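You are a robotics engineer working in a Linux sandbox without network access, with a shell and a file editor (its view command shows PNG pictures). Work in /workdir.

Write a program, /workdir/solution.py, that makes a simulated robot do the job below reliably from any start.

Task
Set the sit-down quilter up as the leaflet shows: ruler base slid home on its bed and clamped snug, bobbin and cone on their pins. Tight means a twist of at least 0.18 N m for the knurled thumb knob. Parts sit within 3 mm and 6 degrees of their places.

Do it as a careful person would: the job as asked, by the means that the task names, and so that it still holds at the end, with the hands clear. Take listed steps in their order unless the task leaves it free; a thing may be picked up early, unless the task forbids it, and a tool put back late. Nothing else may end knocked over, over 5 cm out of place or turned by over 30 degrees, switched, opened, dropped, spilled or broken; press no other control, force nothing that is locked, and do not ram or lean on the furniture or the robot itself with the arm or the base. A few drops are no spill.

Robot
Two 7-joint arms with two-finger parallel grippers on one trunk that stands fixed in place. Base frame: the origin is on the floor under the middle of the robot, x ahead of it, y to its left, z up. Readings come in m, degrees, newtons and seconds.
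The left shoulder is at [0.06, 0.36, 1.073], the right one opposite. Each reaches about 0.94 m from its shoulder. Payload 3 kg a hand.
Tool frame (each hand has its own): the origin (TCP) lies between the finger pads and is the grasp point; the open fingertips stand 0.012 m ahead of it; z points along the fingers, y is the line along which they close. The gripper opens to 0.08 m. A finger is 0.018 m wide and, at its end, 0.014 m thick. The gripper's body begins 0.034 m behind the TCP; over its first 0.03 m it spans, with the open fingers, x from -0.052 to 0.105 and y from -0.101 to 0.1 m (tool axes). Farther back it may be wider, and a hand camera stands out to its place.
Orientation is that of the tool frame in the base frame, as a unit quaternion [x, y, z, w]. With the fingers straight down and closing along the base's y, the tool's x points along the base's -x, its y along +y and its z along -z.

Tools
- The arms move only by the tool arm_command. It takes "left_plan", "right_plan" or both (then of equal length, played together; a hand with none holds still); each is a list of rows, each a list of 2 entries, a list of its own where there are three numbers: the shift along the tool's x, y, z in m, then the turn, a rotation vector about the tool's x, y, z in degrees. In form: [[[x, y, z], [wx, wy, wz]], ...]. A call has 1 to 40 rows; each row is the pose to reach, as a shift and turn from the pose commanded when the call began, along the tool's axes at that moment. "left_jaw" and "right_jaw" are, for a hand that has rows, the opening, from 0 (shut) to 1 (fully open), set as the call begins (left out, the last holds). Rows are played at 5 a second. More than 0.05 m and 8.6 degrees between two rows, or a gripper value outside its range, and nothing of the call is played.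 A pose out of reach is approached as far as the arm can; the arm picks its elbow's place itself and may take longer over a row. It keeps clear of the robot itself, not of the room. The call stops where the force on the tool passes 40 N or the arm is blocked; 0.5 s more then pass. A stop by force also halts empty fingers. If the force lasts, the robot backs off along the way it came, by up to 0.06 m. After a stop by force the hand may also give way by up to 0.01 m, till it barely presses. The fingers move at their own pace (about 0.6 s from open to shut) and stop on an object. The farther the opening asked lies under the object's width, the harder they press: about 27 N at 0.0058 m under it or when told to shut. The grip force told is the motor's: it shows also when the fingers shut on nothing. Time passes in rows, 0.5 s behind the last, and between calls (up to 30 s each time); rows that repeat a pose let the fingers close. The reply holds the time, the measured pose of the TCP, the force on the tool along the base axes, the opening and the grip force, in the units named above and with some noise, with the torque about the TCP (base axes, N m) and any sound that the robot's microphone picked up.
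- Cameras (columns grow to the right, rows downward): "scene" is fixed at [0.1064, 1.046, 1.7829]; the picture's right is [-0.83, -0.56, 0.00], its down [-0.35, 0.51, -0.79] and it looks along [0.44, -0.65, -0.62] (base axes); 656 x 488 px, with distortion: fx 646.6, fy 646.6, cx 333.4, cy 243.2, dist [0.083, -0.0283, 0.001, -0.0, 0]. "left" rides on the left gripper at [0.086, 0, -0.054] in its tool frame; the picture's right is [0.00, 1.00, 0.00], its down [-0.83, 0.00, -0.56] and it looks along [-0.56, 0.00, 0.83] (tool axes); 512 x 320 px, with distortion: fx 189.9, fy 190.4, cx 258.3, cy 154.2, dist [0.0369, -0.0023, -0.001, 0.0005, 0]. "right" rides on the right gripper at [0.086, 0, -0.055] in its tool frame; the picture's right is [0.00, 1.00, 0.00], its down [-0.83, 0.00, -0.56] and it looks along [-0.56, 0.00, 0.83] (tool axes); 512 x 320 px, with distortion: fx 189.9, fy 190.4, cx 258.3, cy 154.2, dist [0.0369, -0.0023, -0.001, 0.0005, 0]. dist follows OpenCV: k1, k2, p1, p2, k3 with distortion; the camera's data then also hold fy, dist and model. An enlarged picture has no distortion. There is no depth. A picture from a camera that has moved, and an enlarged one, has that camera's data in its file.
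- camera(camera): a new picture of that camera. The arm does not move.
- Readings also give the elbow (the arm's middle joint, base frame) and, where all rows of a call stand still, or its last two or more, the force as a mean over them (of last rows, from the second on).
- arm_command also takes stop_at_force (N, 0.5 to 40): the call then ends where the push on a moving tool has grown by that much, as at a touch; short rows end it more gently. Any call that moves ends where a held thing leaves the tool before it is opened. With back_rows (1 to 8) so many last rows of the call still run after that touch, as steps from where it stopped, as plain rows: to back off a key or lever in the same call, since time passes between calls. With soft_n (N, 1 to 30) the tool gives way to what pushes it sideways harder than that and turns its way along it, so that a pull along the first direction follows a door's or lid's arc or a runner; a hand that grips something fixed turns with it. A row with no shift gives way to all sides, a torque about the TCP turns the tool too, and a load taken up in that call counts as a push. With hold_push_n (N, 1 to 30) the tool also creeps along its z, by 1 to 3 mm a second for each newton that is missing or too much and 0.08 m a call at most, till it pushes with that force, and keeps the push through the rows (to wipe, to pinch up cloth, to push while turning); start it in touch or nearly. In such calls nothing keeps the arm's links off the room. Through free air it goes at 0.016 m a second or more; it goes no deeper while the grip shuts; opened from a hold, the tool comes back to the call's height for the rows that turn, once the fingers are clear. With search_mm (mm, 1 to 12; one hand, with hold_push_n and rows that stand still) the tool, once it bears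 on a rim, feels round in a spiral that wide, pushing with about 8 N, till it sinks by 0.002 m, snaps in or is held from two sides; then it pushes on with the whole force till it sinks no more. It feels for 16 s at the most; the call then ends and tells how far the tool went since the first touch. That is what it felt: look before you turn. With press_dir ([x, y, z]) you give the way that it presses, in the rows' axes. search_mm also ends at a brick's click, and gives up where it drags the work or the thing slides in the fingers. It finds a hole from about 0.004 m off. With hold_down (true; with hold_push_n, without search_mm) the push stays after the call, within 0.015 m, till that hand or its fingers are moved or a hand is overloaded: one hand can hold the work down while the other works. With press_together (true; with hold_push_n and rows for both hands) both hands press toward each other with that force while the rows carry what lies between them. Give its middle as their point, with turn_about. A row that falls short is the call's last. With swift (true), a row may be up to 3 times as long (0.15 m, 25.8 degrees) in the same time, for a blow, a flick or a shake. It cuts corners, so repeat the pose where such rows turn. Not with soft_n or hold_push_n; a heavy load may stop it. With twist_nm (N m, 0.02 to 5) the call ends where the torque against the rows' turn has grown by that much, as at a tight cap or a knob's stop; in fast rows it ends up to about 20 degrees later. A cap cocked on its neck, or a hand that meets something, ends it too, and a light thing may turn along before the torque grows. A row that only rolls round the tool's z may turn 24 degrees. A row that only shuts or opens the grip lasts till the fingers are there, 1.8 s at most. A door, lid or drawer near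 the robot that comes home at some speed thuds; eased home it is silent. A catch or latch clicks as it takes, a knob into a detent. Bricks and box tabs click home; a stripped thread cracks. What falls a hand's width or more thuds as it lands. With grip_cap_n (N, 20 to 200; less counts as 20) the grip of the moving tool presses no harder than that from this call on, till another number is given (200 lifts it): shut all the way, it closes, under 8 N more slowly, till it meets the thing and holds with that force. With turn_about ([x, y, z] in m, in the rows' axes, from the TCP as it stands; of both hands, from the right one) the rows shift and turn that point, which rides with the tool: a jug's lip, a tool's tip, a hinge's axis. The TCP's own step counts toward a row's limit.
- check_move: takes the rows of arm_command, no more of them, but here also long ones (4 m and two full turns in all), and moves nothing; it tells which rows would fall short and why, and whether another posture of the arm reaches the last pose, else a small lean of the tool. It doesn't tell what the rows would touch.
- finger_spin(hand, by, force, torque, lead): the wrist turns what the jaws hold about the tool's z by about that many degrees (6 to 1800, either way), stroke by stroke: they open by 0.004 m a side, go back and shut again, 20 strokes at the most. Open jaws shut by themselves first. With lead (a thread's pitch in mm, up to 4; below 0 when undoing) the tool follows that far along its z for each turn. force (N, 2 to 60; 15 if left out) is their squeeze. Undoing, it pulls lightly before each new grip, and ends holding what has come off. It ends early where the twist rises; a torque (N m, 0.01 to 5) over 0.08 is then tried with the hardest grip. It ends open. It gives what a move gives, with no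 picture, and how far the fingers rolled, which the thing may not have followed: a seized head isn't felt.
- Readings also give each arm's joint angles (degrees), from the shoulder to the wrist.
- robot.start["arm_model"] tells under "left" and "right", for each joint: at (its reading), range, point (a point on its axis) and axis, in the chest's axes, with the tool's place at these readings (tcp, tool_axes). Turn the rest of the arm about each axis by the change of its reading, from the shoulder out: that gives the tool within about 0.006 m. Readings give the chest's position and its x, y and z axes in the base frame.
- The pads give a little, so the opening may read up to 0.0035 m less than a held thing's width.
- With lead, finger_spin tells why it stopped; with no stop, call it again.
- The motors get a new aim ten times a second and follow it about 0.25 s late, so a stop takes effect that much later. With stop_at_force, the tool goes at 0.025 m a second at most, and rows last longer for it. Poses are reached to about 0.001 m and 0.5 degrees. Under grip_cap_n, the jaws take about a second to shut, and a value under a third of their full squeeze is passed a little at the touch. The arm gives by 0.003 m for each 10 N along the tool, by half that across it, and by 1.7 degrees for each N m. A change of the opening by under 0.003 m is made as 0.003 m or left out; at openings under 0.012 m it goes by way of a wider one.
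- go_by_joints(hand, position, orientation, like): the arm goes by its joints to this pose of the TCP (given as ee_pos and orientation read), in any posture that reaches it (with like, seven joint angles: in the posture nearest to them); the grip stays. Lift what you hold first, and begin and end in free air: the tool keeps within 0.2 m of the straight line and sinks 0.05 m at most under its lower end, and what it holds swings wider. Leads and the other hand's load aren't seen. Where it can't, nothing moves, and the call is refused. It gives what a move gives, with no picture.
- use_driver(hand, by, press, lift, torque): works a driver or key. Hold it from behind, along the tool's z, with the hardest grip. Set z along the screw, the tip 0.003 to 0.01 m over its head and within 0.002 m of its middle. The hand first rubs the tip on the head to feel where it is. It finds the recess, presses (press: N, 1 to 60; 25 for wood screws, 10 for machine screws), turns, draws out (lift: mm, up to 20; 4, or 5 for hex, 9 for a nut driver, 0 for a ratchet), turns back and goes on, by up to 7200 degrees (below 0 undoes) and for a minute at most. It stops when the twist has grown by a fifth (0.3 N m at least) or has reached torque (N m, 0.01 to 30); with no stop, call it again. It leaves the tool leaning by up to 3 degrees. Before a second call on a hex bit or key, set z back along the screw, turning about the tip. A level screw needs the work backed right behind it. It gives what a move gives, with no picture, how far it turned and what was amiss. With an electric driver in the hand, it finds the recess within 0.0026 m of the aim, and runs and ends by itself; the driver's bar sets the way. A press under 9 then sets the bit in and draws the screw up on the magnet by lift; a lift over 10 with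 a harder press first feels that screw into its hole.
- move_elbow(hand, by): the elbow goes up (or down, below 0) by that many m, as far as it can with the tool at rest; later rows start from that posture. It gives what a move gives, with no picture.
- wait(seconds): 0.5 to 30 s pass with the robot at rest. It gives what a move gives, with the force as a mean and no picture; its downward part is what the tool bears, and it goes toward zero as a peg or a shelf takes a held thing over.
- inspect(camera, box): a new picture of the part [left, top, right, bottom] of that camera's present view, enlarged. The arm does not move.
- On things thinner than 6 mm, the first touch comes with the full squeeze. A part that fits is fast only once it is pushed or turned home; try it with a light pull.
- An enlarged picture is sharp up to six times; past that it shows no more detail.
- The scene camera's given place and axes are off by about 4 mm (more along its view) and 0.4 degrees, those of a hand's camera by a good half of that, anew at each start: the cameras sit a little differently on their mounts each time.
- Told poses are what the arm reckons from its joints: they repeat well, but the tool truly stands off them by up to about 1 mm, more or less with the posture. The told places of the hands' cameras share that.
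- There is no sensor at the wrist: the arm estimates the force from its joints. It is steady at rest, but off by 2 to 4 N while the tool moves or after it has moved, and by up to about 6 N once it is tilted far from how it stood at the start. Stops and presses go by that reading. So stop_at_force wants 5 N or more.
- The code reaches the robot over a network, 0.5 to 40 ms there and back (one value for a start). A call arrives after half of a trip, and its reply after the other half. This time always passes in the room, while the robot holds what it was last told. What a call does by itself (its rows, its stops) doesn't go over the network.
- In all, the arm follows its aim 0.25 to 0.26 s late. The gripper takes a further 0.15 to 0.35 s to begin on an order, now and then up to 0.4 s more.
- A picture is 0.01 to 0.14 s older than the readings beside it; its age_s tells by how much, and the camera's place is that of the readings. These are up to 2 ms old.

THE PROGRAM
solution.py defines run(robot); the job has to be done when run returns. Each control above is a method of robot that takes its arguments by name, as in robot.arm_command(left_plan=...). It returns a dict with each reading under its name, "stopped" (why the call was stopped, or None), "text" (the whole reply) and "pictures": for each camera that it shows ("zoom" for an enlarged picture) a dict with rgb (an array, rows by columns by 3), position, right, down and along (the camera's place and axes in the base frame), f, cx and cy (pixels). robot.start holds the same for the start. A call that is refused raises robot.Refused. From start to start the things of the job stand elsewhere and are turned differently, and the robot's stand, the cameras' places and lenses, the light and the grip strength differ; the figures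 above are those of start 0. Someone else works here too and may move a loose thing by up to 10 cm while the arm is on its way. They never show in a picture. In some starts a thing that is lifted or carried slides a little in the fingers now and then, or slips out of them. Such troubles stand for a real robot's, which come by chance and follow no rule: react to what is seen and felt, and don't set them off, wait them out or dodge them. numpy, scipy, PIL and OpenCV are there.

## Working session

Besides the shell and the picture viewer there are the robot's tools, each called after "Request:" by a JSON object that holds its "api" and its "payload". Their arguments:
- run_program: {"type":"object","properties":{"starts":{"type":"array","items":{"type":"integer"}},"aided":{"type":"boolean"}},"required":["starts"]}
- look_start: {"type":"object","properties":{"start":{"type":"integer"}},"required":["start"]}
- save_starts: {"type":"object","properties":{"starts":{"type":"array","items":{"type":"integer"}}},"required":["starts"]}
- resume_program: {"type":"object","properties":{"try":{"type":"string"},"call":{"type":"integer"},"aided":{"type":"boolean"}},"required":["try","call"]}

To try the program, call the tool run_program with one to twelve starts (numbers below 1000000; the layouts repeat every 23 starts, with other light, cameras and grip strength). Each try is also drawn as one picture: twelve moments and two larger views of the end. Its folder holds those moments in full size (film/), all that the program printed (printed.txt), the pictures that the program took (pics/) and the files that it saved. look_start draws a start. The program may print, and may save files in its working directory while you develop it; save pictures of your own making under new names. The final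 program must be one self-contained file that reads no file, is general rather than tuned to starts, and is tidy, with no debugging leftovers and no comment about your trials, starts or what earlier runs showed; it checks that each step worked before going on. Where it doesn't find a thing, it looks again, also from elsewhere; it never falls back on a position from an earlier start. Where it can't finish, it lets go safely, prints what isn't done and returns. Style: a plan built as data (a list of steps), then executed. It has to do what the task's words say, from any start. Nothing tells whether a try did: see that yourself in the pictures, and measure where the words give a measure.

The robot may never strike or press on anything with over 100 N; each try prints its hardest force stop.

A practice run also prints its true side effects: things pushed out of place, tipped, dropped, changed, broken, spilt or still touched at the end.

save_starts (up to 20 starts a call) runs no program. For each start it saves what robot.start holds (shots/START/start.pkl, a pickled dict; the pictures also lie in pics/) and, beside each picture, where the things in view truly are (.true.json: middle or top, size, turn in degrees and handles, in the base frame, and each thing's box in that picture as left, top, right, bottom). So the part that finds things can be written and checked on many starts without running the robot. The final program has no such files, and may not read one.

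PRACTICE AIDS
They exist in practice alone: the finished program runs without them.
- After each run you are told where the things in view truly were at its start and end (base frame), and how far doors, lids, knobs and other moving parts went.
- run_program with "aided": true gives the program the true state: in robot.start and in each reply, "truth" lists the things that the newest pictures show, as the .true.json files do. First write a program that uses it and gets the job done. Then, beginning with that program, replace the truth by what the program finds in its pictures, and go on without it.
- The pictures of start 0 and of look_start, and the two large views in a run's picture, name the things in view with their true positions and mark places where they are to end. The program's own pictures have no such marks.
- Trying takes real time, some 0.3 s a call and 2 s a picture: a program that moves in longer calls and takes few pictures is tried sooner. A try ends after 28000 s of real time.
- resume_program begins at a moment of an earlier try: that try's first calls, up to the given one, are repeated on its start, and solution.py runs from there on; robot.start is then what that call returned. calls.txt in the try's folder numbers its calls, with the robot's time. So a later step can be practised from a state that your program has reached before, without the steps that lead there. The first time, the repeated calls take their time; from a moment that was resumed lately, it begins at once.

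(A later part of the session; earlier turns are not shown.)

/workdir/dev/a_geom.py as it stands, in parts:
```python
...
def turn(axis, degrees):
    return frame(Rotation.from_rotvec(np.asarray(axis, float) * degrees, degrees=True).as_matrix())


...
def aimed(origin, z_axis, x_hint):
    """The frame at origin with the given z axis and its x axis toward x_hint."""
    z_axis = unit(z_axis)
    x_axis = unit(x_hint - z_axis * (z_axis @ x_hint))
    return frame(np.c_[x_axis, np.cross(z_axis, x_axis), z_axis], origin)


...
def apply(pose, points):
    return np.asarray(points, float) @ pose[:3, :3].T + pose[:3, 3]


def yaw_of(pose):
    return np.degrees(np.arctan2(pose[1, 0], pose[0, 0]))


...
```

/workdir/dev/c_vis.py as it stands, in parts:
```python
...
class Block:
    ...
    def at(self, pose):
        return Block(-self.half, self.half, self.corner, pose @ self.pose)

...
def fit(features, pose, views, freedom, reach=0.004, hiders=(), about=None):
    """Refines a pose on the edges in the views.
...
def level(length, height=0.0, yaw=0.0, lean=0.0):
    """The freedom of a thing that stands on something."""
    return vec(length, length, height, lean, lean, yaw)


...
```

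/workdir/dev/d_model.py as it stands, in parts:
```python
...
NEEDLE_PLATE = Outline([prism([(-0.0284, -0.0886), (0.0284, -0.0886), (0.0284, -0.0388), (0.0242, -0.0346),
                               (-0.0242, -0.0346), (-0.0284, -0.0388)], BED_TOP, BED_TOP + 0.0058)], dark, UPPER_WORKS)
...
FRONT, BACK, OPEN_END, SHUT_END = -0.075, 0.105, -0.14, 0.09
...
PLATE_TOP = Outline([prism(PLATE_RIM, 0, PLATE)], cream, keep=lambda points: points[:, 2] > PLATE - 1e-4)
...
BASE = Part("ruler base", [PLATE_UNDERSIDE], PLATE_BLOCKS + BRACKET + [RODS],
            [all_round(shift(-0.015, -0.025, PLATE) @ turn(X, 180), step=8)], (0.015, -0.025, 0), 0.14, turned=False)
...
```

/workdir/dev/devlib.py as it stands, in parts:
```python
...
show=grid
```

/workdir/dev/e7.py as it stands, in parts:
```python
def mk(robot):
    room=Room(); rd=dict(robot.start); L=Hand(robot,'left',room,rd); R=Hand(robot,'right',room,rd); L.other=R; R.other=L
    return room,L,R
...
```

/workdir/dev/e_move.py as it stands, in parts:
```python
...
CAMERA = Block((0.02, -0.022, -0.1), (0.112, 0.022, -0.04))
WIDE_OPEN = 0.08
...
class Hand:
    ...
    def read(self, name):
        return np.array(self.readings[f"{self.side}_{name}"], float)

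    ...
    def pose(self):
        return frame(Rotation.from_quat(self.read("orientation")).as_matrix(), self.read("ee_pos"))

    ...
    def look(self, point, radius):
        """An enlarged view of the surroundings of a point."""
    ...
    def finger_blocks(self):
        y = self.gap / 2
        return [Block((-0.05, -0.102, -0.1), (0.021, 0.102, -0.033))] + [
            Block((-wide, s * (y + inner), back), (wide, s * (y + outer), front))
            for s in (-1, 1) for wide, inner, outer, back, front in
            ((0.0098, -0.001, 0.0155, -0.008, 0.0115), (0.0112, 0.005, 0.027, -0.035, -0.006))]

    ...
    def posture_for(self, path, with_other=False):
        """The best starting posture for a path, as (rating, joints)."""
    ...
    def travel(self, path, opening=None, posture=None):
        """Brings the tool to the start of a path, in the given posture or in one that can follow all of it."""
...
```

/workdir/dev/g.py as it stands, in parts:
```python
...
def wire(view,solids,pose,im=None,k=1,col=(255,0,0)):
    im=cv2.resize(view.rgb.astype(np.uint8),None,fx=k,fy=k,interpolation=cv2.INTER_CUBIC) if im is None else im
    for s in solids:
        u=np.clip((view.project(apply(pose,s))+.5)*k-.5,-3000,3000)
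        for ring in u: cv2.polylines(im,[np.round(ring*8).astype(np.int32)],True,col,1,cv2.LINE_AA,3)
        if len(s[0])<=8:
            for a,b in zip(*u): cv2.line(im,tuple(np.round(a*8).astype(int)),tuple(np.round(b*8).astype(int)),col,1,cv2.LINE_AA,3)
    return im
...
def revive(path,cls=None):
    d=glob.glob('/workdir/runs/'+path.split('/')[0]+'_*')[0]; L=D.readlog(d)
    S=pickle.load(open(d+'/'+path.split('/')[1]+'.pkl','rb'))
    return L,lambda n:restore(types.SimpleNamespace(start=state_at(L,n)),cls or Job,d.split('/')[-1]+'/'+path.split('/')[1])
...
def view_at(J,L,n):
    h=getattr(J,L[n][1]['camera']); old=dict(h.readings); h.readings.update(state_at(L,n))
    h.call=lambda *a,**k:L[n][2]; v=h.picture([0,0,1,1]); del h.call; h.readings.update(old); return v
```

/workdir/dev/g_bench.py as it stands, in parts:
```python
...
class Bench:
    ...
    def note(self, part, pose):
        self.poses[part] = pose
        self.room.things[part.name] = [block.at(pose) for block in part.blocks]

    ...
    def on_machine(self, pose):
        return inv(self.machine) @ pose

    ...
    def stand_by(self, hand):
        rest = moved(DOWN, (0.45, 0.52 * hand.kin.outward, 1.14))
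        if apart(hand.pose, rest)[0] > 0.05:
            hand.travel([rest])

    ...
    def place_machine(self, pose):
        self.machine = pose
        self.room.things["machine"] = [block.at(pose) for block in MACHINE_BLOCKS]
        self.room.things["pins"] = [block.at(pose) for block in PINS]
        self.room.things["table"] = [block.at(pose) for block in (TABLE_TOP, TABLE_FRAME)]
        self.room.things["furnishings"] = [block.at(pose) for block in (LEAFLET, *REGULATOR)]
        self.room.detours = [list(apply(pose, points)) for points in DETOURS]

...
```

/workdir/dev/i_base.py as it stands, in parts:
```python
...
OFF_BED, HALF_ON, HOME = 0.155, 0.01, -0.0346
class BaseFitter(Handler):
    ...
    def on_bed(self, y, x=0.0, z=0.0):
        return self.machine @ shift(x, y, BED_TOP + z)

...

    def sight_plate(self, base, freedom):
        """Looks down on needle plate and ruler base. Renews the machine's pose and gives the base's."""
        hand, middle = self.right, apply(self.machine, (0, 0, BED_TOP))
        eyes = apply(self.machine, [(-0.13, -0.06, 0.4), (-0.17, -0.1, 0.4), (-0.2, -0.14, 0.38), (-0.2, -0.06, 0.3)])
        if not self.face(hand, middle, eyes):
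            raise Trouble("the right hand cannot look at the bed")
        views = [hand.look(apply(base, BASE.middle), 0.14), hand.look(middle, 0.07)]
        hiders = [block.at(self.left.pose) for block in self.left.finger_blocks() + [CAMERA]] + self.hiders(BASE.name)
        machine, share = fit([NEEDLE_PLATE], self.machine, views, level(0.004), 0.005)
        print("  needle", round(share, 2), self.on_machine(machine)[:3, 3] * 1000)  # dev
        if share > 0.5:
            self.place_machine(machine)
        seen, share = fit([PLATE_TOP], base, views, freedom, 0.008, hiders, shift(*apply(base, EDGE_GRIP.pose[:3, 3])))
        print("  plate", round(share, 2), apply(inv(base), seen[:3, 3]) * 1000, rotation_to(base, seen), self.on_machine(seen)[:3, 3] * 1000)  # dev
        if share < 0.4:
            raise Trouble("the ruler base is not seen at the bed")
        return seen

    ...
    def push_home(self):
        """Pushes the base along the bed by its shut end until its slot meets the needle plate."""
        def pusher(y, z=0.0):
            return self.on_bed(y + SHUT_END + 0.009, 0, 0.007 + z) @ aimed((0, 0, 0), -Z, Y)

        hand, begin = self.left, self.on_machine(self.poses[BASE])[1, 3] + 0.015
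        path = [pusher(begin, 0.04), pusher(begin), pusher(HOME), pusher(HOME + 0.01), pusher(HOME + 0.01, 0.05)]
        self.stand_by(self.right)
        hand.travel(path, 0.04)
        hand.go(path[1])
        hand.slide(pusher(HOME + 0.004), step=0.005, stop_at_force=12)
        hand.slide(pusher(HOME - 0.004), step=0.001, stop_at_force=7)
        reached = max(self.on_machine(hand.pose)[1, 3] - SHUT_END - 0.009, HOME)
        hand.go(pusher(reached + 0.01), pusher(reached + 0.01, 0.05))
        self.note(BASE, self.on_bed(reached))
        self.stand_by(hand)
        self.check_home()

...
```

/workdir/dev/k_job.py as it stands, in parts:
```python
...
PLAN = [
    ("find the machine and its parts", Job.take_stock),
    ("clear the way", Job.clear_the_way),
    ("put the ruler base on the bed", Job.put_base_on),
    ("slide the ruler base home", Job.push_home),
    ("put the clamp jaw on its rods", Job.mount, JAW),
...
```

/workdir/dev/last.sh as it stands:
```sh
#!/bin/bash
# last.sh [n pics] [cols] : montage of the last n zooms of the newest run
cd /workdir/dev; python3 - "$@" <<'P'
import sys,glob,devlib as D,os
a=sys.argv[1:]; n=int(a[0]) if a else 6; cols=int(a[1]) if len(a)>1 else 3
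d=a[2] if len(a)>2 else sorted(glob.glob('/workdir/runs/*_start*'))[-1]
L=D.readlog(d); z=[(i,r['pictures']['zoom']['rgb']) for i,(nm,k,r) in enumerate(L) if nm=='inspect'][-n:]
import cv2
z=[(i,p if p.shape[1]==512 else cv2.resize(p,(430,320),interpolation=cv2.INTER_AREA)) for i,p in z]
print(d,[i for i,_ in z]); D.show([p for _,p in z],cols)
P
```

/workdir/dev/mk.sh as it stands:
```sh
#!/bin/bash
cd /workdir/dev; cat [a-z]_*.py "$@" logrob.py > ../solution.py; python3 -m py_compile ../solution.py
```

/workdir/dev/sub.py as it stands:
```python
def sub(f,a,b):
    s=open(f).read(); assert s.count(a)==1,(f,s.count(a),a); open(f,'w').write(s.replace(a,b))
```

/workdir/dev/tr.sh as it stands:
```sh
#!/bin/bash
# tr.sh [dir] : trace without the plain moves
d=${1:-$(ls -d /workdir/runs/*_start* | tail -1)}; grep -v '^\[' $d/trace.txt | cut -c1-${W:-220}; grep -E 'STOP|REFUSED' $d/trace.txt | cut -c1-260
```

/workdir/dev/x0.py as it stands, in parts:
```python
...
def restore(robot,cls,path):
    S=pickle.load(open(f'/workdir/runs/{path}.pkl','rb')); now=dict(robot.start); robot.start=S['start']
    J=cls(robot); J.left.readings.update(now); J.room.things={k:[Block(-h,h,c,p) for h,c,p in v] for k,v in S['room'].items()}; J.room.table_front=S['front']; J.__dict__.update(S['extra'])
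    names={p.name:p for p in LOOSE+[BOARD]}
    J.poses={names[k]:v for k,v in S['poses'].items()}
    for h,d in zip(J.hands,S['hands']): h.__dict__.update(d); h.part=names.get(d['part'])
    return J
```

```bash
cd /workdir/dev; ./tr.sh | tail -70; cat /tmp/simA.txt | cut -c1-300
```

```text
STEP find the machine and its parts
SAVED step0 at call 0
    match clamp jaw [0.642 0.266 0.751] 0.64
    match parts board [0.678 0.182 0.75 ] 0.56
    match clamp jaw [0.655 0.253 0.745] 0.99
    match ruler base [0.618 0.506 0.752] 0.07
    match ruler base [0.746 0.506 0.752] 0.82
    match cone [ 0.67  -0.238  0.794] 0.99
    match washer [0.618 0.018 0.749] 0.2
    match washer [0.682 0.198 0.749] 0.77
    match knob [0.709 0.139 0.768] 0.67
    match bobbin [0.618 0.018 0.752] 0.99
STEP clear the way
SAVED step1 at call 12
plan cone right 0.08 1 5 [[0.0, -0.0, -1.0], [-0.0, -0.0, -1.0]]
plan knob left 0.38 1 6 [[0.68, -0.0, -0.73], [0.68, -0.0, -0.73]]
plan knob left 0.56 1 6 [[0.56, -0.39, -0.73], [0.68, -0.0, -0.73]]
plan knob left 0.51 1 6 [[0.56, 0.39, -0.73], [0.68, -0.0, -0.73]]
plan knob left 0.63 1 8 [[0.23, -0.64, -0.73], [0.68, -0.0, -0.73]]
plan knob left 0.7 1 8 [[0.23, 0.64, -0.73], [0.68, -0.0, -0.73]]
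plan knob left 0.62 1 10 [[0.91, 0.24, -0.34], [-0.28, 0.2, -0.94]]
  close knob 0.83 0.9 [-0.0012  0.0023  0.0008]
  close knob 0.74 0.92 [ 0.     -0.0001  0.0002]
  hold knob 0.37 [ 0. -0.  0.] [-0.  0. -0.] 0.42 [-0.6 -0.   0.5] [-0.  -0.2 -0.1]
  hold knob 0.49 [-0.  0. -0.] [ 0. -0.  0.] 0.58 [-0.2  0.1  0.6] [0.  0.8 0. ]
plan bobbin right 0.17 1 5 [[0.0, -0.0, -1.0], [-0.0, -0.0, -1.0]]
plan clamp jaw left 0.48 1 12 [[-0.3, -0.16, -0.94], [0.94, -0.0, -0.34]]
plan washer left 0.64 1 17 [[0.3, -0.17, -0.94], [0.94, -0.0, -0.34]]
STEP put the ruler base on the bed
SAVED step2 at call 42
plan ruler base left 0.29 1 8 [[-0.0, -0.0, -1.0], [-0.0, -0.0, -1.0]]
  close ruler base 0.94 0.74 [-0.0007  0.001  -0.0005]
  close ruler base 0.89 0.76 [ 0.     -0.0001 -0.0001]
    match ruler base [0.589 0.483 0.747] 0.72
  needle 1.0 [-0.7772  2.2181 -0.    ]
  plate 0.93 [-1.5849 -3.3781 -0.0517] [-0.057   0.0124 -0.161 ] [ -1.1097 148.6188 143.0157]
STEP slide the ruler base home
SAVED step3 at call 121
  needle 0.96 [2.5103 0.3999 0.    ]
  plate 0.96 [-0.1006 -0.5013 -0.    ] [ 0.     -0.     -0.1099] [ -2.6109 -35.5013 140.    ]
TROUBLE the ruler base is not home
  needle 0.96 [ 0.2634 -0.1558  0.    ]
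  plate 0.95 [-2.3328 -1.1344 -0.    ] [ 0.     -0.     -0.0959] [ -2.5962 -35.5786 140.    ]
TROUBLE the ruler base is not home
       ["stopped in row 11 (left hand): the force on the tool changed by as much as was asked; the commanded pose now lies on the row's line, as far along as the tool got"]
  needle 0.98 [-0.4561 -0.0265  0.    ]
  plate 0.96 [-3.0457 -0.9379 -0.    ] [ 0.     -0.     -0.0627] [ -2.5897 -35.5114 140.    ]
TROUBLE the ruler base is not home
  needle 0.96 [ 0.1447 -0.0071  0.    ]
  plate 0.95 [-2.4267 -0.9949 -0.    ] [ 0.     -0.     -0.1192] [ -2.5713 -35.5878 140.    ]
TROUBLE the ruler base is not home
Stopped: the ruler base is not home. Not done: slide the ruler base home; put the clamp jaw on its rods; put the washer on the stud; put the knob on the stud; tighten the knob; put the bobbin on its pin; put the cone on 
[174] arm l11 t257 [0.8324,0.2722,0.887] F[-0.7,6.86,1.05] M[-0.13,0.28,0.05] g0.04/0.1 q[-10,59,28,59,-26,67,-73] {'stop_at_force': 7} STOP stopped in row 11 (left hand): the force on the tool changed by as much as was asked; the commanded pose now lies on th
1 M(0.78,0.11) bob(-228,-199) con(-133,-458) ok 46s calls 373 high 0.17 knobL  jawR baseL baseL  jawR sherL knobL bbinR coneR 
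2 M(0.78,0.11) bob(-56,93) con(27,-556) ok 58s calls 406 high 0.39 knobR bbinR baseL baseL  jawL  jawL sherL knobR bbinR coneR 
3 M(0.78,0.11) bob(73,-53) con(-163,-187) FAIL 8 no hand can bring the bobbin to its place 98s calls 356 high 0.18 coneR knobL  jawR baseL baseL  jawR sherL knobR 
4 M(0.78,0.11) bob(-48,97) con(-193,-497) ok 53s calls 399 high 0.15 knobL bbinL  jawR baseL baseL  jawR sherL knobL bbinR coneR 
5 M(0.78,0.31) bob(-186,-188) con(59,-460) ok 30s calls 402 high 0.38 knobR  jawL baseL baseL  jawR sherL knobL bbinL coneR [('NEAR', 4, 'clamp jaw', 2)]
6 M(0.78,0.11) bob(-75,-183) con(13,-493) ok 37s calls 397 high 0.14 knobR bbinR  jawR baseL baseL  jawR sherL knobR bbinR coneR 
7 M(0.78,0.11) bob(-76,-58) con(-183,-198) ok 39s calls 378 high 0.35 coneR knobR bbinR baseL baseL  jawL sherL knobR bbinR coneR 
8 M(0.88,0.06) bob(-93,-206) con(-91,-516) FAIL 3 the left arm cannot reach 51s calls 98 high 0.10 knobR baseL baseL 
```

View /workdir/runs/032_start0/film.png

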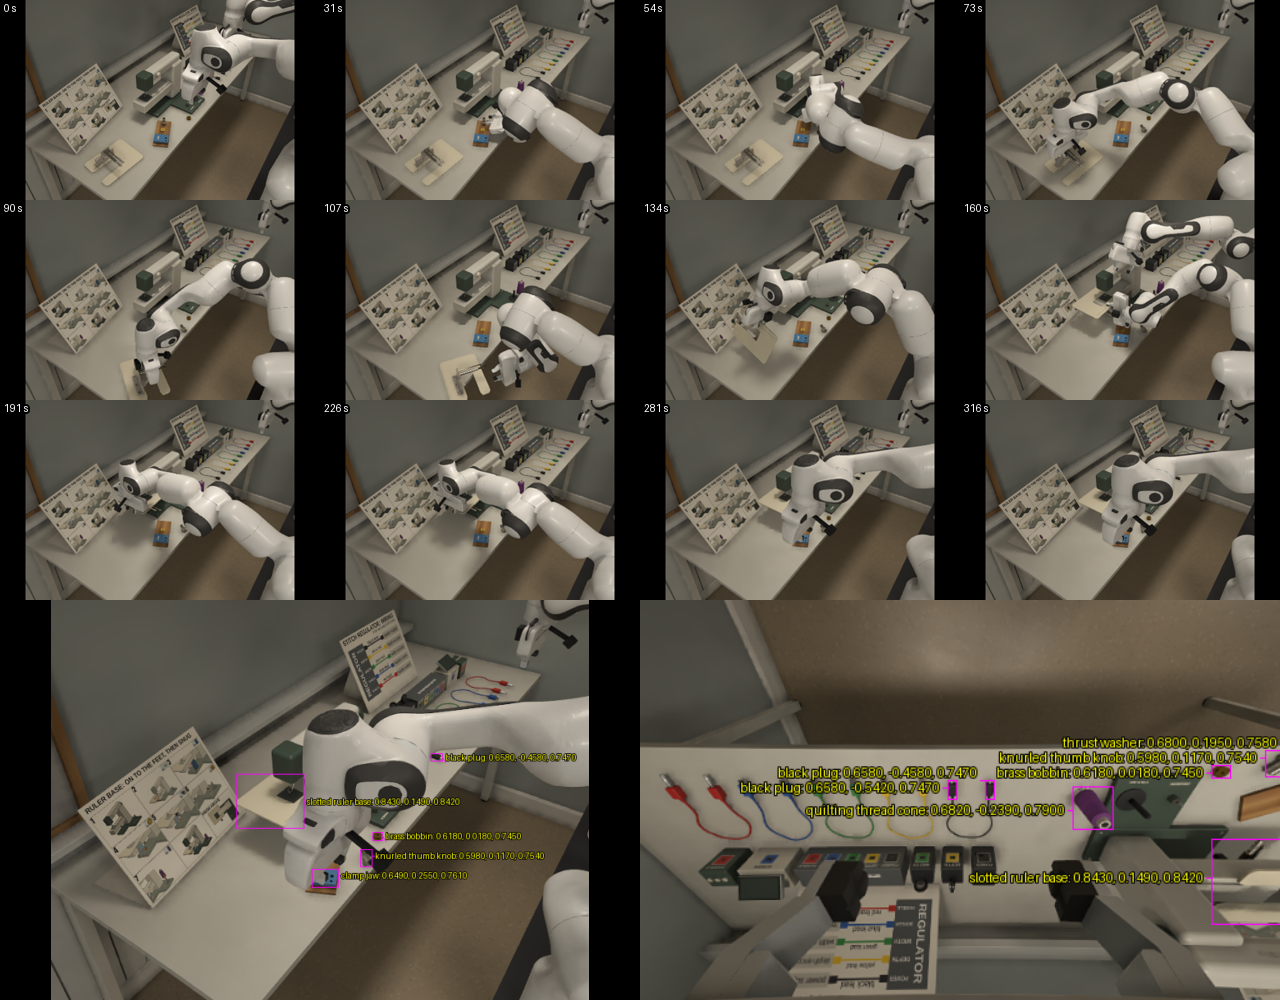

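```bash
cd /workdir/dev; export OMP_NUM_THREADS=1; cat > t41.py <<'P'
exec(open('/workdir/dev/g.py').read())
L,rv=revive('032/step3')
ins=[i for i,l in enumerate(L) if l[0]=='inspect']; print(ins)
J=rv(121)
a=[i for i in ins if 100<i<150]; print(a)
V=[view_at(J,L,i) for i in a]
M=J.machine; print(M[:3,3],yaw_of(M))
ims=[wire(v,NEEDLE_PLATE.solids,M,k=1.5) for v in V]
ims=[wire(v,PLATE_TOP.solids,J.on_bed(HOME),im,k=1.5,col=(0,0,255)) if i>1 else im for i,(v,im) in enumerate(zip(V,ims))]
D.show(ims[:4],2)
P
python3 t41.py
```

```text
[2, 3, 5, 6, 7, 8, 9, 10, 11, 12, 21, 23, 27, 38, 51, 53, 70, 112, 113, 141, 142, 162, 163, 184, 185, 205, 206]
[112, 113, 141, 142]
[0.8293 0.2082 0.74  ] -0.027881511908872076
```

View /workdir/pics/a.png

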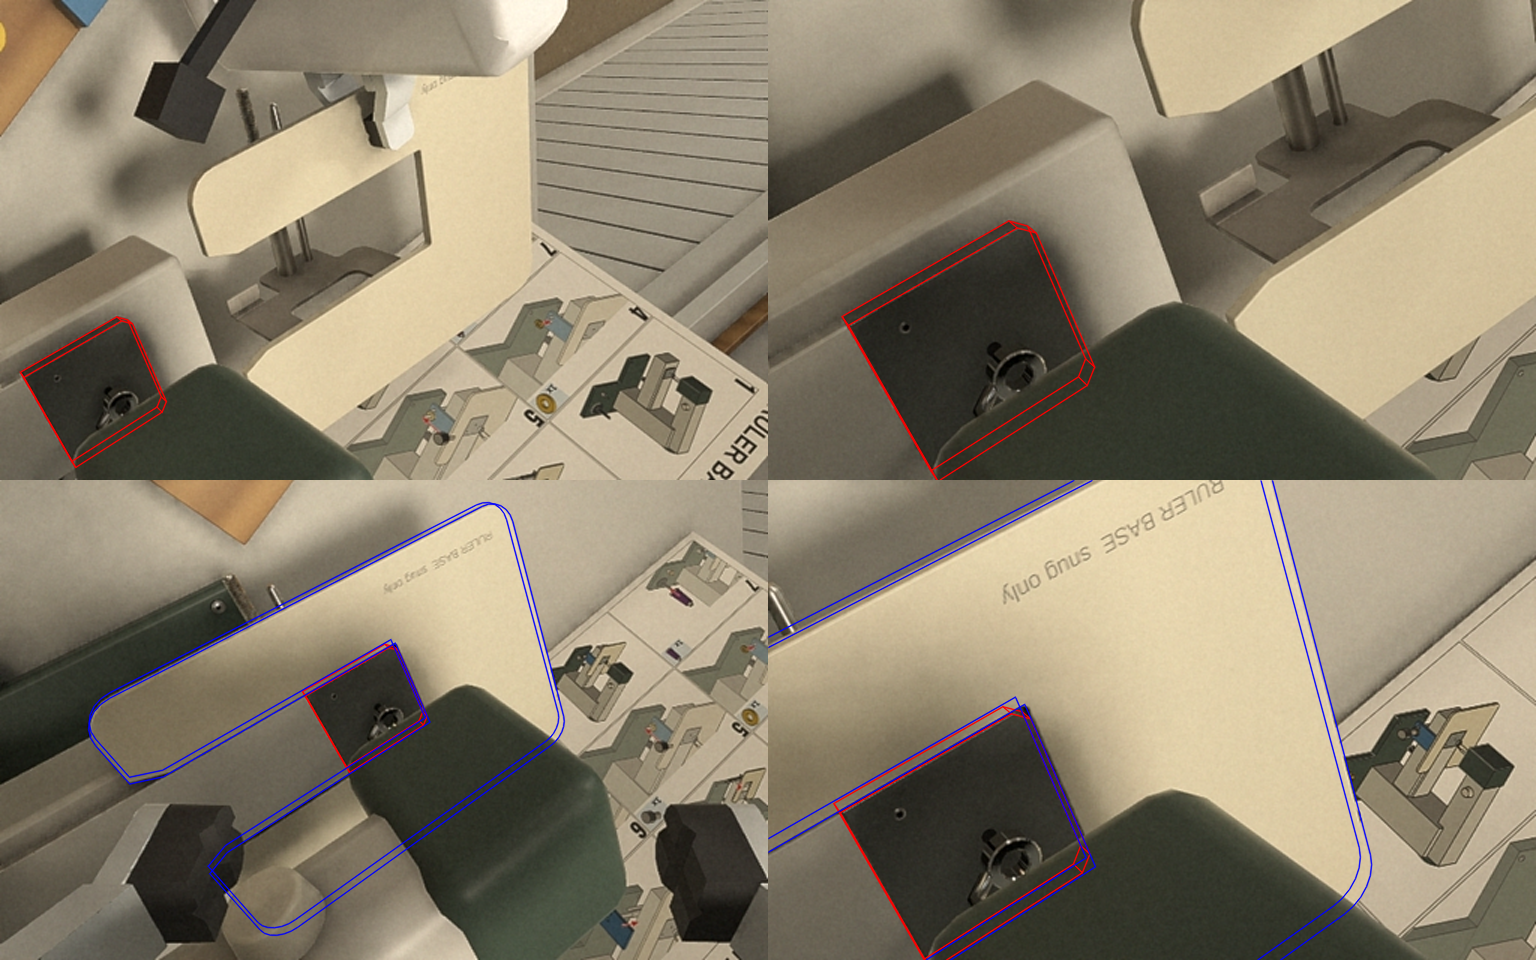

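```bash
cd /workdir/dev; export OMP_NUM_THREADS=1; python3 - <<'P'
from sub import sub
sub('i_base.py','''    def sight_plate(self, base, freedom):
        """Looks down on needle plate and ruler base. Renews the machine's pose and gives the base's."""''','''    def sight_plate(self, base, freedom):
        """Looks down on the bed and gives the base's pose. While the bed is bare, renews the machine's pose too."""''')
sub('i_base.py','''        views = [hand.look(apply(base, BASE.middle), 0.14), hand.look(middle, 0.07)]
        hiders = [block.at(self.left.pose) for block in self.left.finger_blocks() + [CAMERA]] + self.hiders(BASE.name)
        machine, share = fit([NEEDLE_PLATE], self.machine, views, level(0.004), 0.005)
        print("  needle", round(share, 2), self.on_machine(machine)[:3, 3] * 1000)  # dev
        if share > 0.5:
            self.place_machine(machine)
''','''        views = [hand.look(apply(base, BASE.middle), 0.14), hand.look(middle, 0.07)]
        hiders = [block.at(self.left.pose) for block in self.left.finger_blocks() + [CAMERA]] + self.hiders(BASE.name)
        if self.left.holding:
            machine, share = fit([NEEDLE_PLATE], self.machine, views, level(0.004), 0.005)
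            print("  needle", round(share, 2), self.on_machine(machine)[:3, 3] * 1000)  # dev
            if share > 0.5:
                self.place_machine(machine)
''')
sub('i_base.py','''        def pusher(y, z=0.0):
            return self.on_bed(y + SHUT_END + 0.009, 0, 0.007 + z) @ aimed((0, 0, 0), -Z, Y)

        hand, begin = self.left, self.on_machine(self.poses[BASE])[1, 3] + 0.015
        path = [pusher(begin, 0.04), pusher(begin), pusher(HOME), pusher(HOME + 0.01), pusher(HOME + 0.01, 0.05)]
        self.stand_by(self.right)
        hand.travel(path, 0.04)
''','''        def pusher(y, z=0.0):
            return self.on_bed(y + SHUT_END + 0.009, 0, z) @ turn(Y, -tilt) @ aimed((0, 0, 0.005), -Z, Y)

        hand, begin = self.left, self.on_machine(self.poses[BASE])[1, 3] + 0.015
        for tilt in (0, 20, 35, 50):
            path = [pusher(begin, 0.04), pusher(begin), pusher(HOME), pusher(HOME + 0.01), pusher(HOME + 0.01, 0.05)]
            if hand.posture_for(path)[0] > 0.5:
                break
        self.stand_by(self.right)
        hand.travel(path, 0)
''')
sub('i_base.py','''        self.note(BASE, self.on_bed(reached))
        self.stand_by(hand)''','''        self.note(BASE, self.on_bed(reached))
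        self.stand_by(hand)''')
sub('g_bench.py','''            hand.travel([rest])''','''            hand.travel([rest], WIDE_OPEN)''')
P
cat > y0.py <<'P'
def resume_run(path, first):
    def run(robot):
        job = restore(robot, Job, path)
        Job0 = globals()['Job']; globals()['Job'] = lambda robot: job
        for n in ('take_stock','recover','stand_clear'): setattr(globals()['Job'], n, getattr(Job0, n))
        del PLAN[:first]
        global save
        s0 = save; save = lambda J, name: s0(J, f"step{int(name[4:]) + first}")
        run0(robot)
    return run
run0 = run
P
cat > rs.sh <<'P'
#!/bin/bash
# rs.sh NNN_startX step [extra files] : build a program that resumes from that step
cd /workdir/dev; echo "run = resume_run('$1/step$2', $2)" > /tmp/z.py; ./mk.sh x0.py y0.py "${@:3}" /tmp/z.py; grep "SAVED step$2" ../runs/$1/trace.txt; head -1 ../runs/$1/calls.txt
P
chmod +x rs.sh; ./rs.sh 032_start0 3; tail -3 /tmp/simA.txt | cut -c1-250
```

```text
SAVED step3 at call 121
1 2.1 s arm_command
7 M(0.78,0.11) bob(-76,-58) con(-183,-198) ok 39s calls 378 high 0.35 coneR knobR bbinR baseL baseL  jawL sherL knobR bbinR coneR 
8 M(0.88,0.06) bob(-93,-206) con(-91,-516) FAIL 3 the left arm cannot reach 51s calls 98 high 0.10 knobR baseL baseL 
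9 M(0.78,0.01) bob(-96,-110) con(-161,-146) ok 58s calls 366 high 0.28 coneR knobR bbinR baseL baseL  jawR sherR knobR bbinR coneR 
```

Request:
{"api": "resume_program", "payload": {"try": "032_start0", "call": 121}}

```text
start 0: the program ran to its end; ended at 339 s after 101 calls; force stops 0; side effects: none; picture: runs/033_start0/film.png
truly, at the start (base frame, m): slotted ruler base middle [0.759, 0.491, 0.783], turned 82.0 degrees; clamp jaw middle [0.649, 0.255, 0.761], turned -62.0 degrees; thrust washer middle [0.68, 0.195, 0.758], turned -62.0 degrees; brass bobbin middle [0.618, 0.018, 0.745], turned -83.0 degrees; quilting thread cone middle [0.682, -0.239, 0.79], turned 164.0 degrees; knurled thumb knob middle [0.704, 0.149, 0.772], turned -62.0 degrees
truly, at the end (base frame, m): slotted ruler base middle [0.843, 0.149, 0.842], turned -90.0 degrees; clamp jaw middle [0.781, 0.118, 0.836], turned -90.0 degrees; thrust washer middle [0.68, 0.195, 0.758], turned -62.0 degrees; brass bobbin middle [0.618, 0.018, 0.745], turned -83.0 degrees; quilting thread cone middle [0.682, -0.239, 0.79], turned 164.0 degrees; knurled thumb knob middle [0.598, 0.117, 0.754], turned -124.0 degrees; black plug middle [0.658, -0.542, 0.747], turned 90.0 degrees; black plug middle [0.658, -0.458, 0.747], turned 90.0 degrees
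cpu 46 Stopped: no hand can bring the clamp jaw to its place. Not done: put the clamp jaw on its rods; put the washer on the stud; put the knob on the stud; tighten the knob; put the bobbin on its pin; put t
```

```bash
cd /workdir/dev; ./tr.sh | tail -70; grep -n "stop_at_force" ../runs/033_start0/trace.txt | head -5 | cut -c1-250;  tail -3 /tmp/simA.txt | cut -c1-250
```

```text
plan clamp jaw left 0.35 1 12 [[-0.34, 0.0, -0.94], [0.94, -0.0, -0.34]]
plan clamp jaw left 0.38 1 13 [[-0.26, 0.22, -0.94], [0.94, -0.0, -0.34]]
plan clamp jaw left 0.37 1 13 [[-0.26, -0.22, -0.94], [0.94, -0.0, -0.34]]
plan clamp jaw left 0.35 1 9 [[-0.34, 0.0, -0.94], [0.94, -0.0, -0.34]]
plan clamp jaw left 0.38 1 10 [[-0.26, 0.22, -0.94], [0.94, -0.0, -0.34]]
plan clamp jaw left 0.37 1 10 [[-0.26, -0.22, -0.94], [0.94, -0.0, -0.34]]
plan clamp jaw left 0.37 1 11 [[-0.34, 0.0, -0.94], [0.94, -0.0, -0.34]]
plan clamp jaw left 0.41 1 12 [[-0.13, 0.11, -0.98], [0.98, -0.0, -0.17]]
plan clamp jaw left 0.39 1 14 [[-0.26, -0.22, -0.94], [0.94, -0.0, -0.34]]
plan clamp jaw left 0.37 1 11 [[-0.34, 0.0, -0.94], [0.94, -0.0, -0.34]]
plan clamp jaw left 0.41 1 11 [[-0.13, 0.11, -0.98], [0.98, -0.0, -0.17]]
plan clamp jaw left 0.39 1 11 [[-0.26, -0.22, -0.94], [0.94, -0.0, -0.34]]
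plan clamp jaw left 0.38 1 12 [[-0.34, 0.0, -0.94], [0.94, -0.0, -0.34]]
plan clamp jaw left 0.42 1 12 [[-0.13, 0.11, -0.98], [0.98, -0.0, -0.17]]
plan clamp jaw left 0.4 1 12 [[-0.26, -0.22, -0.94], [0.94, -0.0, -0.34]]
plan clamp jaw left 0.34 1 12 [[-0.34, 0.0, -0.94], [0.94, -0.0, -0.34]]
plan clamp jaw left 0.37 1 13 [[-0.26, 0.22, -0.94], [0.94, -0.0, -0.34]]
plan clamp jaw left 0.36 1 13 [[-0.26, -0.22, -0.94], [0.94, -0.0, -0.34]]
plan clamp jaw right 0.43 1 22 [[-0.17, 0.0, -0.98], [0.98, -0.0, -0.17]]
plan clamp jaw right 0.64 1 14 [[-0.17, 0.0, -0.98], [0.98, -0.0, -0.17]]
plan clamp jaw right 0.98 1 19 [[-0.47, 0.0, -0.88], [0.88, -0.0, -0.47]]
plan clamp jaw right 0.45 1 19 [[-0.13, 0.11, -0.98], [0.98, -0.0, -0.17]]
TROUBLE no hand can bring the clamp jaw to its place
plan clamp jaw left 0.35 1 12 [[-0.34, 0.0, -0.94], [0.94, -0.0, -0.34]]
plan clamp jaw left 0.38 1 13 [[-0.26, 0.22, -0.94], [0.94, -0.0, -0.34]]
plan clamp jaw left 0.37 1 13 [[-0.26, -0.22, -0.94], [0.94, -0.0, -0.34]]
plan clamp jaw left 0.35 1 9 [[-0.34, 0.0, -0.94], [0.94, -0.0, -0.34]]
plan clamp jaw left 0.38 1 10 [[-0.26, 0.22, -0.94], [0.94, -0.0, -0.34]]
plan clamp jaw left 0.37 1 10 [[-0.26, -0.22, -0.94], [0.94, -0.0, -0.34]]
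plan clamp jaw left 0.37 1 11 [[-0.34, 0.0, -0.94], [0.94, -0.0, -0.34]]
plan clamp jaw left 0.41 1 12 [[-0.13, 0.11, -0.98], [0.98, -0.0, -0.17]]
plan clamp jaw left 0.39 1 14 [[-0.26, -0.22, -0.94], [0.94, -0.0, -0.34]]
plan clamp jaw left 0.37 1 11 [[-0.34, 0.0, -0.94], [0.94, -0.0, -0.34]]
plan clamp jaw left 0.41 1 11 [[-0.13, 0.11, -0.98], [0.98, -0.0, -0.17]]
plan clamp jaw left 0.39 1 11 [[-0.26, -0.22, -0.94], [0.94, -0.0, -0.34]]
plan clamp jaw left 0.38 1 12 [[-0.34, 0.0, -0.94], [0.94, -0.0, -0.34]]
plan clamp jaw left 0.42 1 12 [[-0.13, 0.11, -0.98], [0.98, -0.0, -0.17]]
plan clamp jaw left 0.4 1 12 [[-0.26, -0.22, -0.94], [0.94, -0.0, -0.34]]
plan clamp jaw left 0.34 1 12 [[-0.34, 0.0, -0.94], [0.94, -0.0, -0.34]]
plan clamp jaw left 0.37 1 13 [[-0.26, 0.22, -0.94], [0.94, -0.0, -0.34]]
plan clamp jaw left 0.36 1 13 [[-0.26, -0.22, -0.94], [0.94, -0.0, -0.34]]
plan clamp jaw right 0.43 1 22 [[-0.17, 0.0, -0.98], [0.98, -0.0, -0.17]]
plan clamp jaw right 0.64 1 14 [[-0.17, 0.0, -0.98], [0.98, -0.0, -0.17]]
plan clamp jaw right 0.98 1 19 [[-0.47, 0.0, -0.88], [0.88, -0.0, -0.47]]
plan clamp jaw right 0.45 1 19 [[-0.13, 0.11, -0.98], [0.98, -0.0, -0.17]]
TROUBLE no hand can bring the clamp jaw to its place
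plan clamp jaw left 0.35 1 12 [[-0.34, 0.0, -0.94], [0.94, -0.0, -0.34]]
plan clamp jaw left 0.38 1 13 [[-0.26, 0.22, -0.94], [0.94, -0.0, -0.34]]
plan clamp jaw left 0.37 1 13 [[-0.26, -0.22, -0.94], [0.94, -0.0, -0.34]]
plan clamp jaw left 0.35 1 9 [[-0.34, 0.0, -0.94], [0.94, -0.0, -0.34]]
plan clamp jaw left 0.38 1 10 [[-0.26, 0.22, -0.94], [0.94, -0.0, -0.34]]
plan clamp jaw left 0.37 1 10 [[-0.26, -0.22, -0.94], [0.94, -0.0, -0.34]]
plan clamp jaw left 0.37 1 11 [[-0.34, 0.0, -0.94], [0.94, -0.0, -0.34]]
plan clamp jaw left 0.41 1 12 [[-0.13, 0.11, -0.98], [0.98, -0.0, -0.17]]
plan clamp jaw left 0.39 1 14 [[-0.26, -0.22, -0.94], [0.94, -0.0, -0.34]]
plan clamp jaw left 0.37 1 11 [[-0.34, 0.0, -0.94], [0.94, -0.0, -0.34]]
plan clamp jaw left 0.41 1 11 [[-0.13, 0.11, -0.98], [0.98, -0.0, -0.17]]
plan clamp jaw left 0.39 1 11 [[-0.26, -0.22, -0.94], [0.94, -0.0, -0.34]]
plan clamp jaw left 0.38 1 12 [[-0.34, 0.0, -0.94], [0.94, -0.0, -0.34]]
plan clamp jaw left 0.42 1 12 [[-0.13, 0.11, -0.98], [0.98, -0.0, -0.17]]
plan clamp jaw left 0.4 1 12 [[-0.26, -0.22, -0.94], [0.94, -0.0, -0.34]]
plan clamp jaw left 0.34 1 12 [[-0.34, 0.0, -0.94], [0.94, -0.0, -0.34]]
plan clamp jaw left 0.37 1 13 [[-0.26, 0.22, -0.94], [0.94, -0.0, -0.34]]
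plan clamp jaw left 0.36 1 13 [[-0.26, -0.22, -0.94], [0.94, -0.0, -0.34]]
plan clamp jaw right 0.43 1 22 [[-0.17, 0.0, -0.98], [0.98, -0.0, -0.17]]
plan clamp jaw right 0.64 1 14 [[-0.17, 0.0, -0.98], [0.98, -0.0, -0.17]]
plan clamp jaw right 0.98 1 19 [[-0.47, 0.0, -0.88], [0.88, -0.0, -0.47]]
plan clamp jaw right 0.45 1 19 [[-0.13, 0.11, -0.98], [0.98, -0.0, -0.17]]
TROUBLE no hand can bring the clamp jaw to its place
Stopped: no hand can bring the clamp jaw to its place. Not done: put the clamp jaw on its rods; put the washer on the stud; put the knob on the stud; tighten the knob; put the bobbin on its pin; put the cone on its pin; 
12:[10] arm l14 t188 [0.8294,0.2764,0.8855] F[0.41,2.54,0.18] M[-0.17,0.19,0.12] g0.0/20.8 q[-8,57,24,61,-22,66,-75] {'stop_at_force': 12} 
13:[11] arm l11 t191 [0.8294,0.2723,0.8847] F[-1.22,8.05,0.26] M[-0.22,0.1,0.18] g0.0/21.2 q[-7,57,23,61,-22,66,-75] {'stop_at_force': 7} 
37:[33] arm l6 t224 [0.6312,0.2455,0.772] F[-0.34,1.44,-0.18] M[-0.07,0.02,0.14] g0.07/0.0 q[-47,73,65,101,-56,70,-114] {'stop_at_force': 12} 
57:[52] arm l5 t244 [0.7256,0.1203,0.816] F[0.24,-1.37,-2.97] M[-0.21,-0.45,0.1] g0.0515/27.1 q[6,45,18,109,-153,53,-25] {'stop_at_force': 8} 
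58:[53] arm l5 t245 [0.7277,0.1201,0.8167] F[0.84,-1.44,-2.36] M[-0.17,-0.33,0.04] g0.0515/26.5 q[6,45,18,109,-153,53,-25] {'stop_at_force': 8} 
9 M(0.78,0.01) bob(-96,-110) con(-161,-146) ok 58s calls 366 high 0.28 coneR knobR bbinR baseL baseL  jawR sherR knobR bbinR coneR 
10 M(0.78,0.16) bob(79,-376) con(-93,-197) FAIL 8 no hand can bring the bobbin to its place 55s calls 309 high 0.18 coneR knobL  jawL baseL baseL  jawL sherL knobL 
11 M(0.78,0.11) bob(97,40) con(-40,-477) FAIL 8 no hand can bring the bobbin to its place 56s calls 308 high 0.11 knobR  jawR baseL baseL  jawR sherL knobR 
```

```bash
cd /workdir/dev; cat > tr.sh <<'P'
#!/bin/bash
# tr.sh [dir] : trace without the plain moves and without runs of plans
d=${1:-$(ls -d /workdir/runs/*_start* | tail -1)}; grep -E -v '^\[|^SAVED' $d/trace.txt | awk '/^plan/{p=$0;n++;next} {if(n)print p" (x"n")"; n=0; print}' | cut -c1-${W:-170}; grep -E 'STOP|REFUSED' $d/trace.txt | cut -c1-200
P
./tr.sh | head -42; ./last.sh 6 3
```

```text
STEP slide the ruler base home
  plate 0.92 [-0.2591 -0.8603 -0.    ] [ 0.     -0.     -0.1653] [ -0.2591 -35.4603 140.    ]
STEP put the clamp jaw on its rods
plan clamp jaw left 0.48 1 12 [[-0.3, -0.16, -0.94], [0.94, -0.0, -0.34]] (x1)
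  close clamp jaw 1.0 1.0 [-0.001   0.0014 -0.0005]
  close clamp jaw 0.93 1.0 [-0.0001 -0.0003 -0.0001]
  hold clamp jaw 0.87 [-0.1  0.  -0.2] [-0.   0.1  0. ] 0.92 [-0.1  0.  -0.4] [ 0.  -0.3  0. ]
  hold clamp jaw 0.25 [ 0. -0. -0.] [-0. -0. -0.] 0.94 [1.2 0.2 1.6] [ 0.1 -4.2  0.1]
  sight 0 0.0 [0. 0. 0.] [0. 0. 0.]
  hold clamp jaw 0.96 [0. 0. 0.] [ 0. -0. -0.] 0.96 [ 0.1  0.  -0. ] [ 0.1 -0.  -0. ]
   feel 1.5 0.3 [-0.  -1.4 -3.5]
   feel 3.6 -0.6 [ 0.8 -1.4 -3.3]
   feel 5.7 0.0 [ 0.2 -1.4 -3.4]
   feel 7.8 -0.1 [ 0.4 -0.7 -3. ]
   feel 9.8 0.6 [-0.4 -0.7 -2.6]
   feel 11.9 0.1 [ 0.1 -1.6 -2.8]
   feel 14.0 0.1 [ 0.1 -1.6 -3.1]
   feel 16.1 -0.4 [ 0.7 -2.2 -3. ]
   feel 18.2 -0.2 [ 0.4 -1.8 -2.4]
   feel 20.2 -0.6 [ 0.8 -1.5 -2.2]
   feel 22.3 -0.7 [ 1.  -1.6 -2. ]
   feel 24.4 0.1 [ 0.2 -0.6 -2.6]
   feel 26.5 0.9 [-0.7 -0.4 -2.4]
   feel 28.6 0.2 [ 0.1 -0.7 -3.1]
   feel 30.7 0.2 [ 0.  -1.6 -1.2]
   feel 32.8 0.5 [-0.3  0.  -1.8]
   feel 34.8 1.3 [-1.   0.2 -4. ]
   feel 36.9 0.6 [-0.4 -0.9 -3.2]
   feel 39.0 1.4 [-1.1 -0.2 -4.4]
  confirm clamp jaw 0.24 0.65 [ 0.1 -0.1  0. ]
  confirm clamp jaw 0.24 0.68 [0.1 0.2 0. ]
TROUBLE the clamp jaw is not seen in its place
    match clamp jaw [0.782 0.12  0.838] 0.0
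    match clamp jaw [0.782 0.12  0.838] 0.0
    match clamp jaw [0.877 0.132 0.751] 0.0
    match clamp jaw [0.877 0.132 0.751] 0.1
    match clamp jaw [0.949 0.192 0.751] 0.0
    match clamp jaw [0.949 0.192 0.751] 0.99
plan clamp jaw right 0.45 1 19 [[-0.13, 0.11, -0.98], [0.98, -0.0, -0.17]] (x22)
TROUBLE no hand can bring the clamp jaw to its place
plan clamp jaw right 0.45 1 19 [[-0.13, 0.11, -0.98], [0.98, -0.0, -0.17]] (x22)
TROUBLE no hand can bring the clamp jaw to its place
/workdir/runs/033_start0 [83, 93, 94, 95, 96, 97]
```

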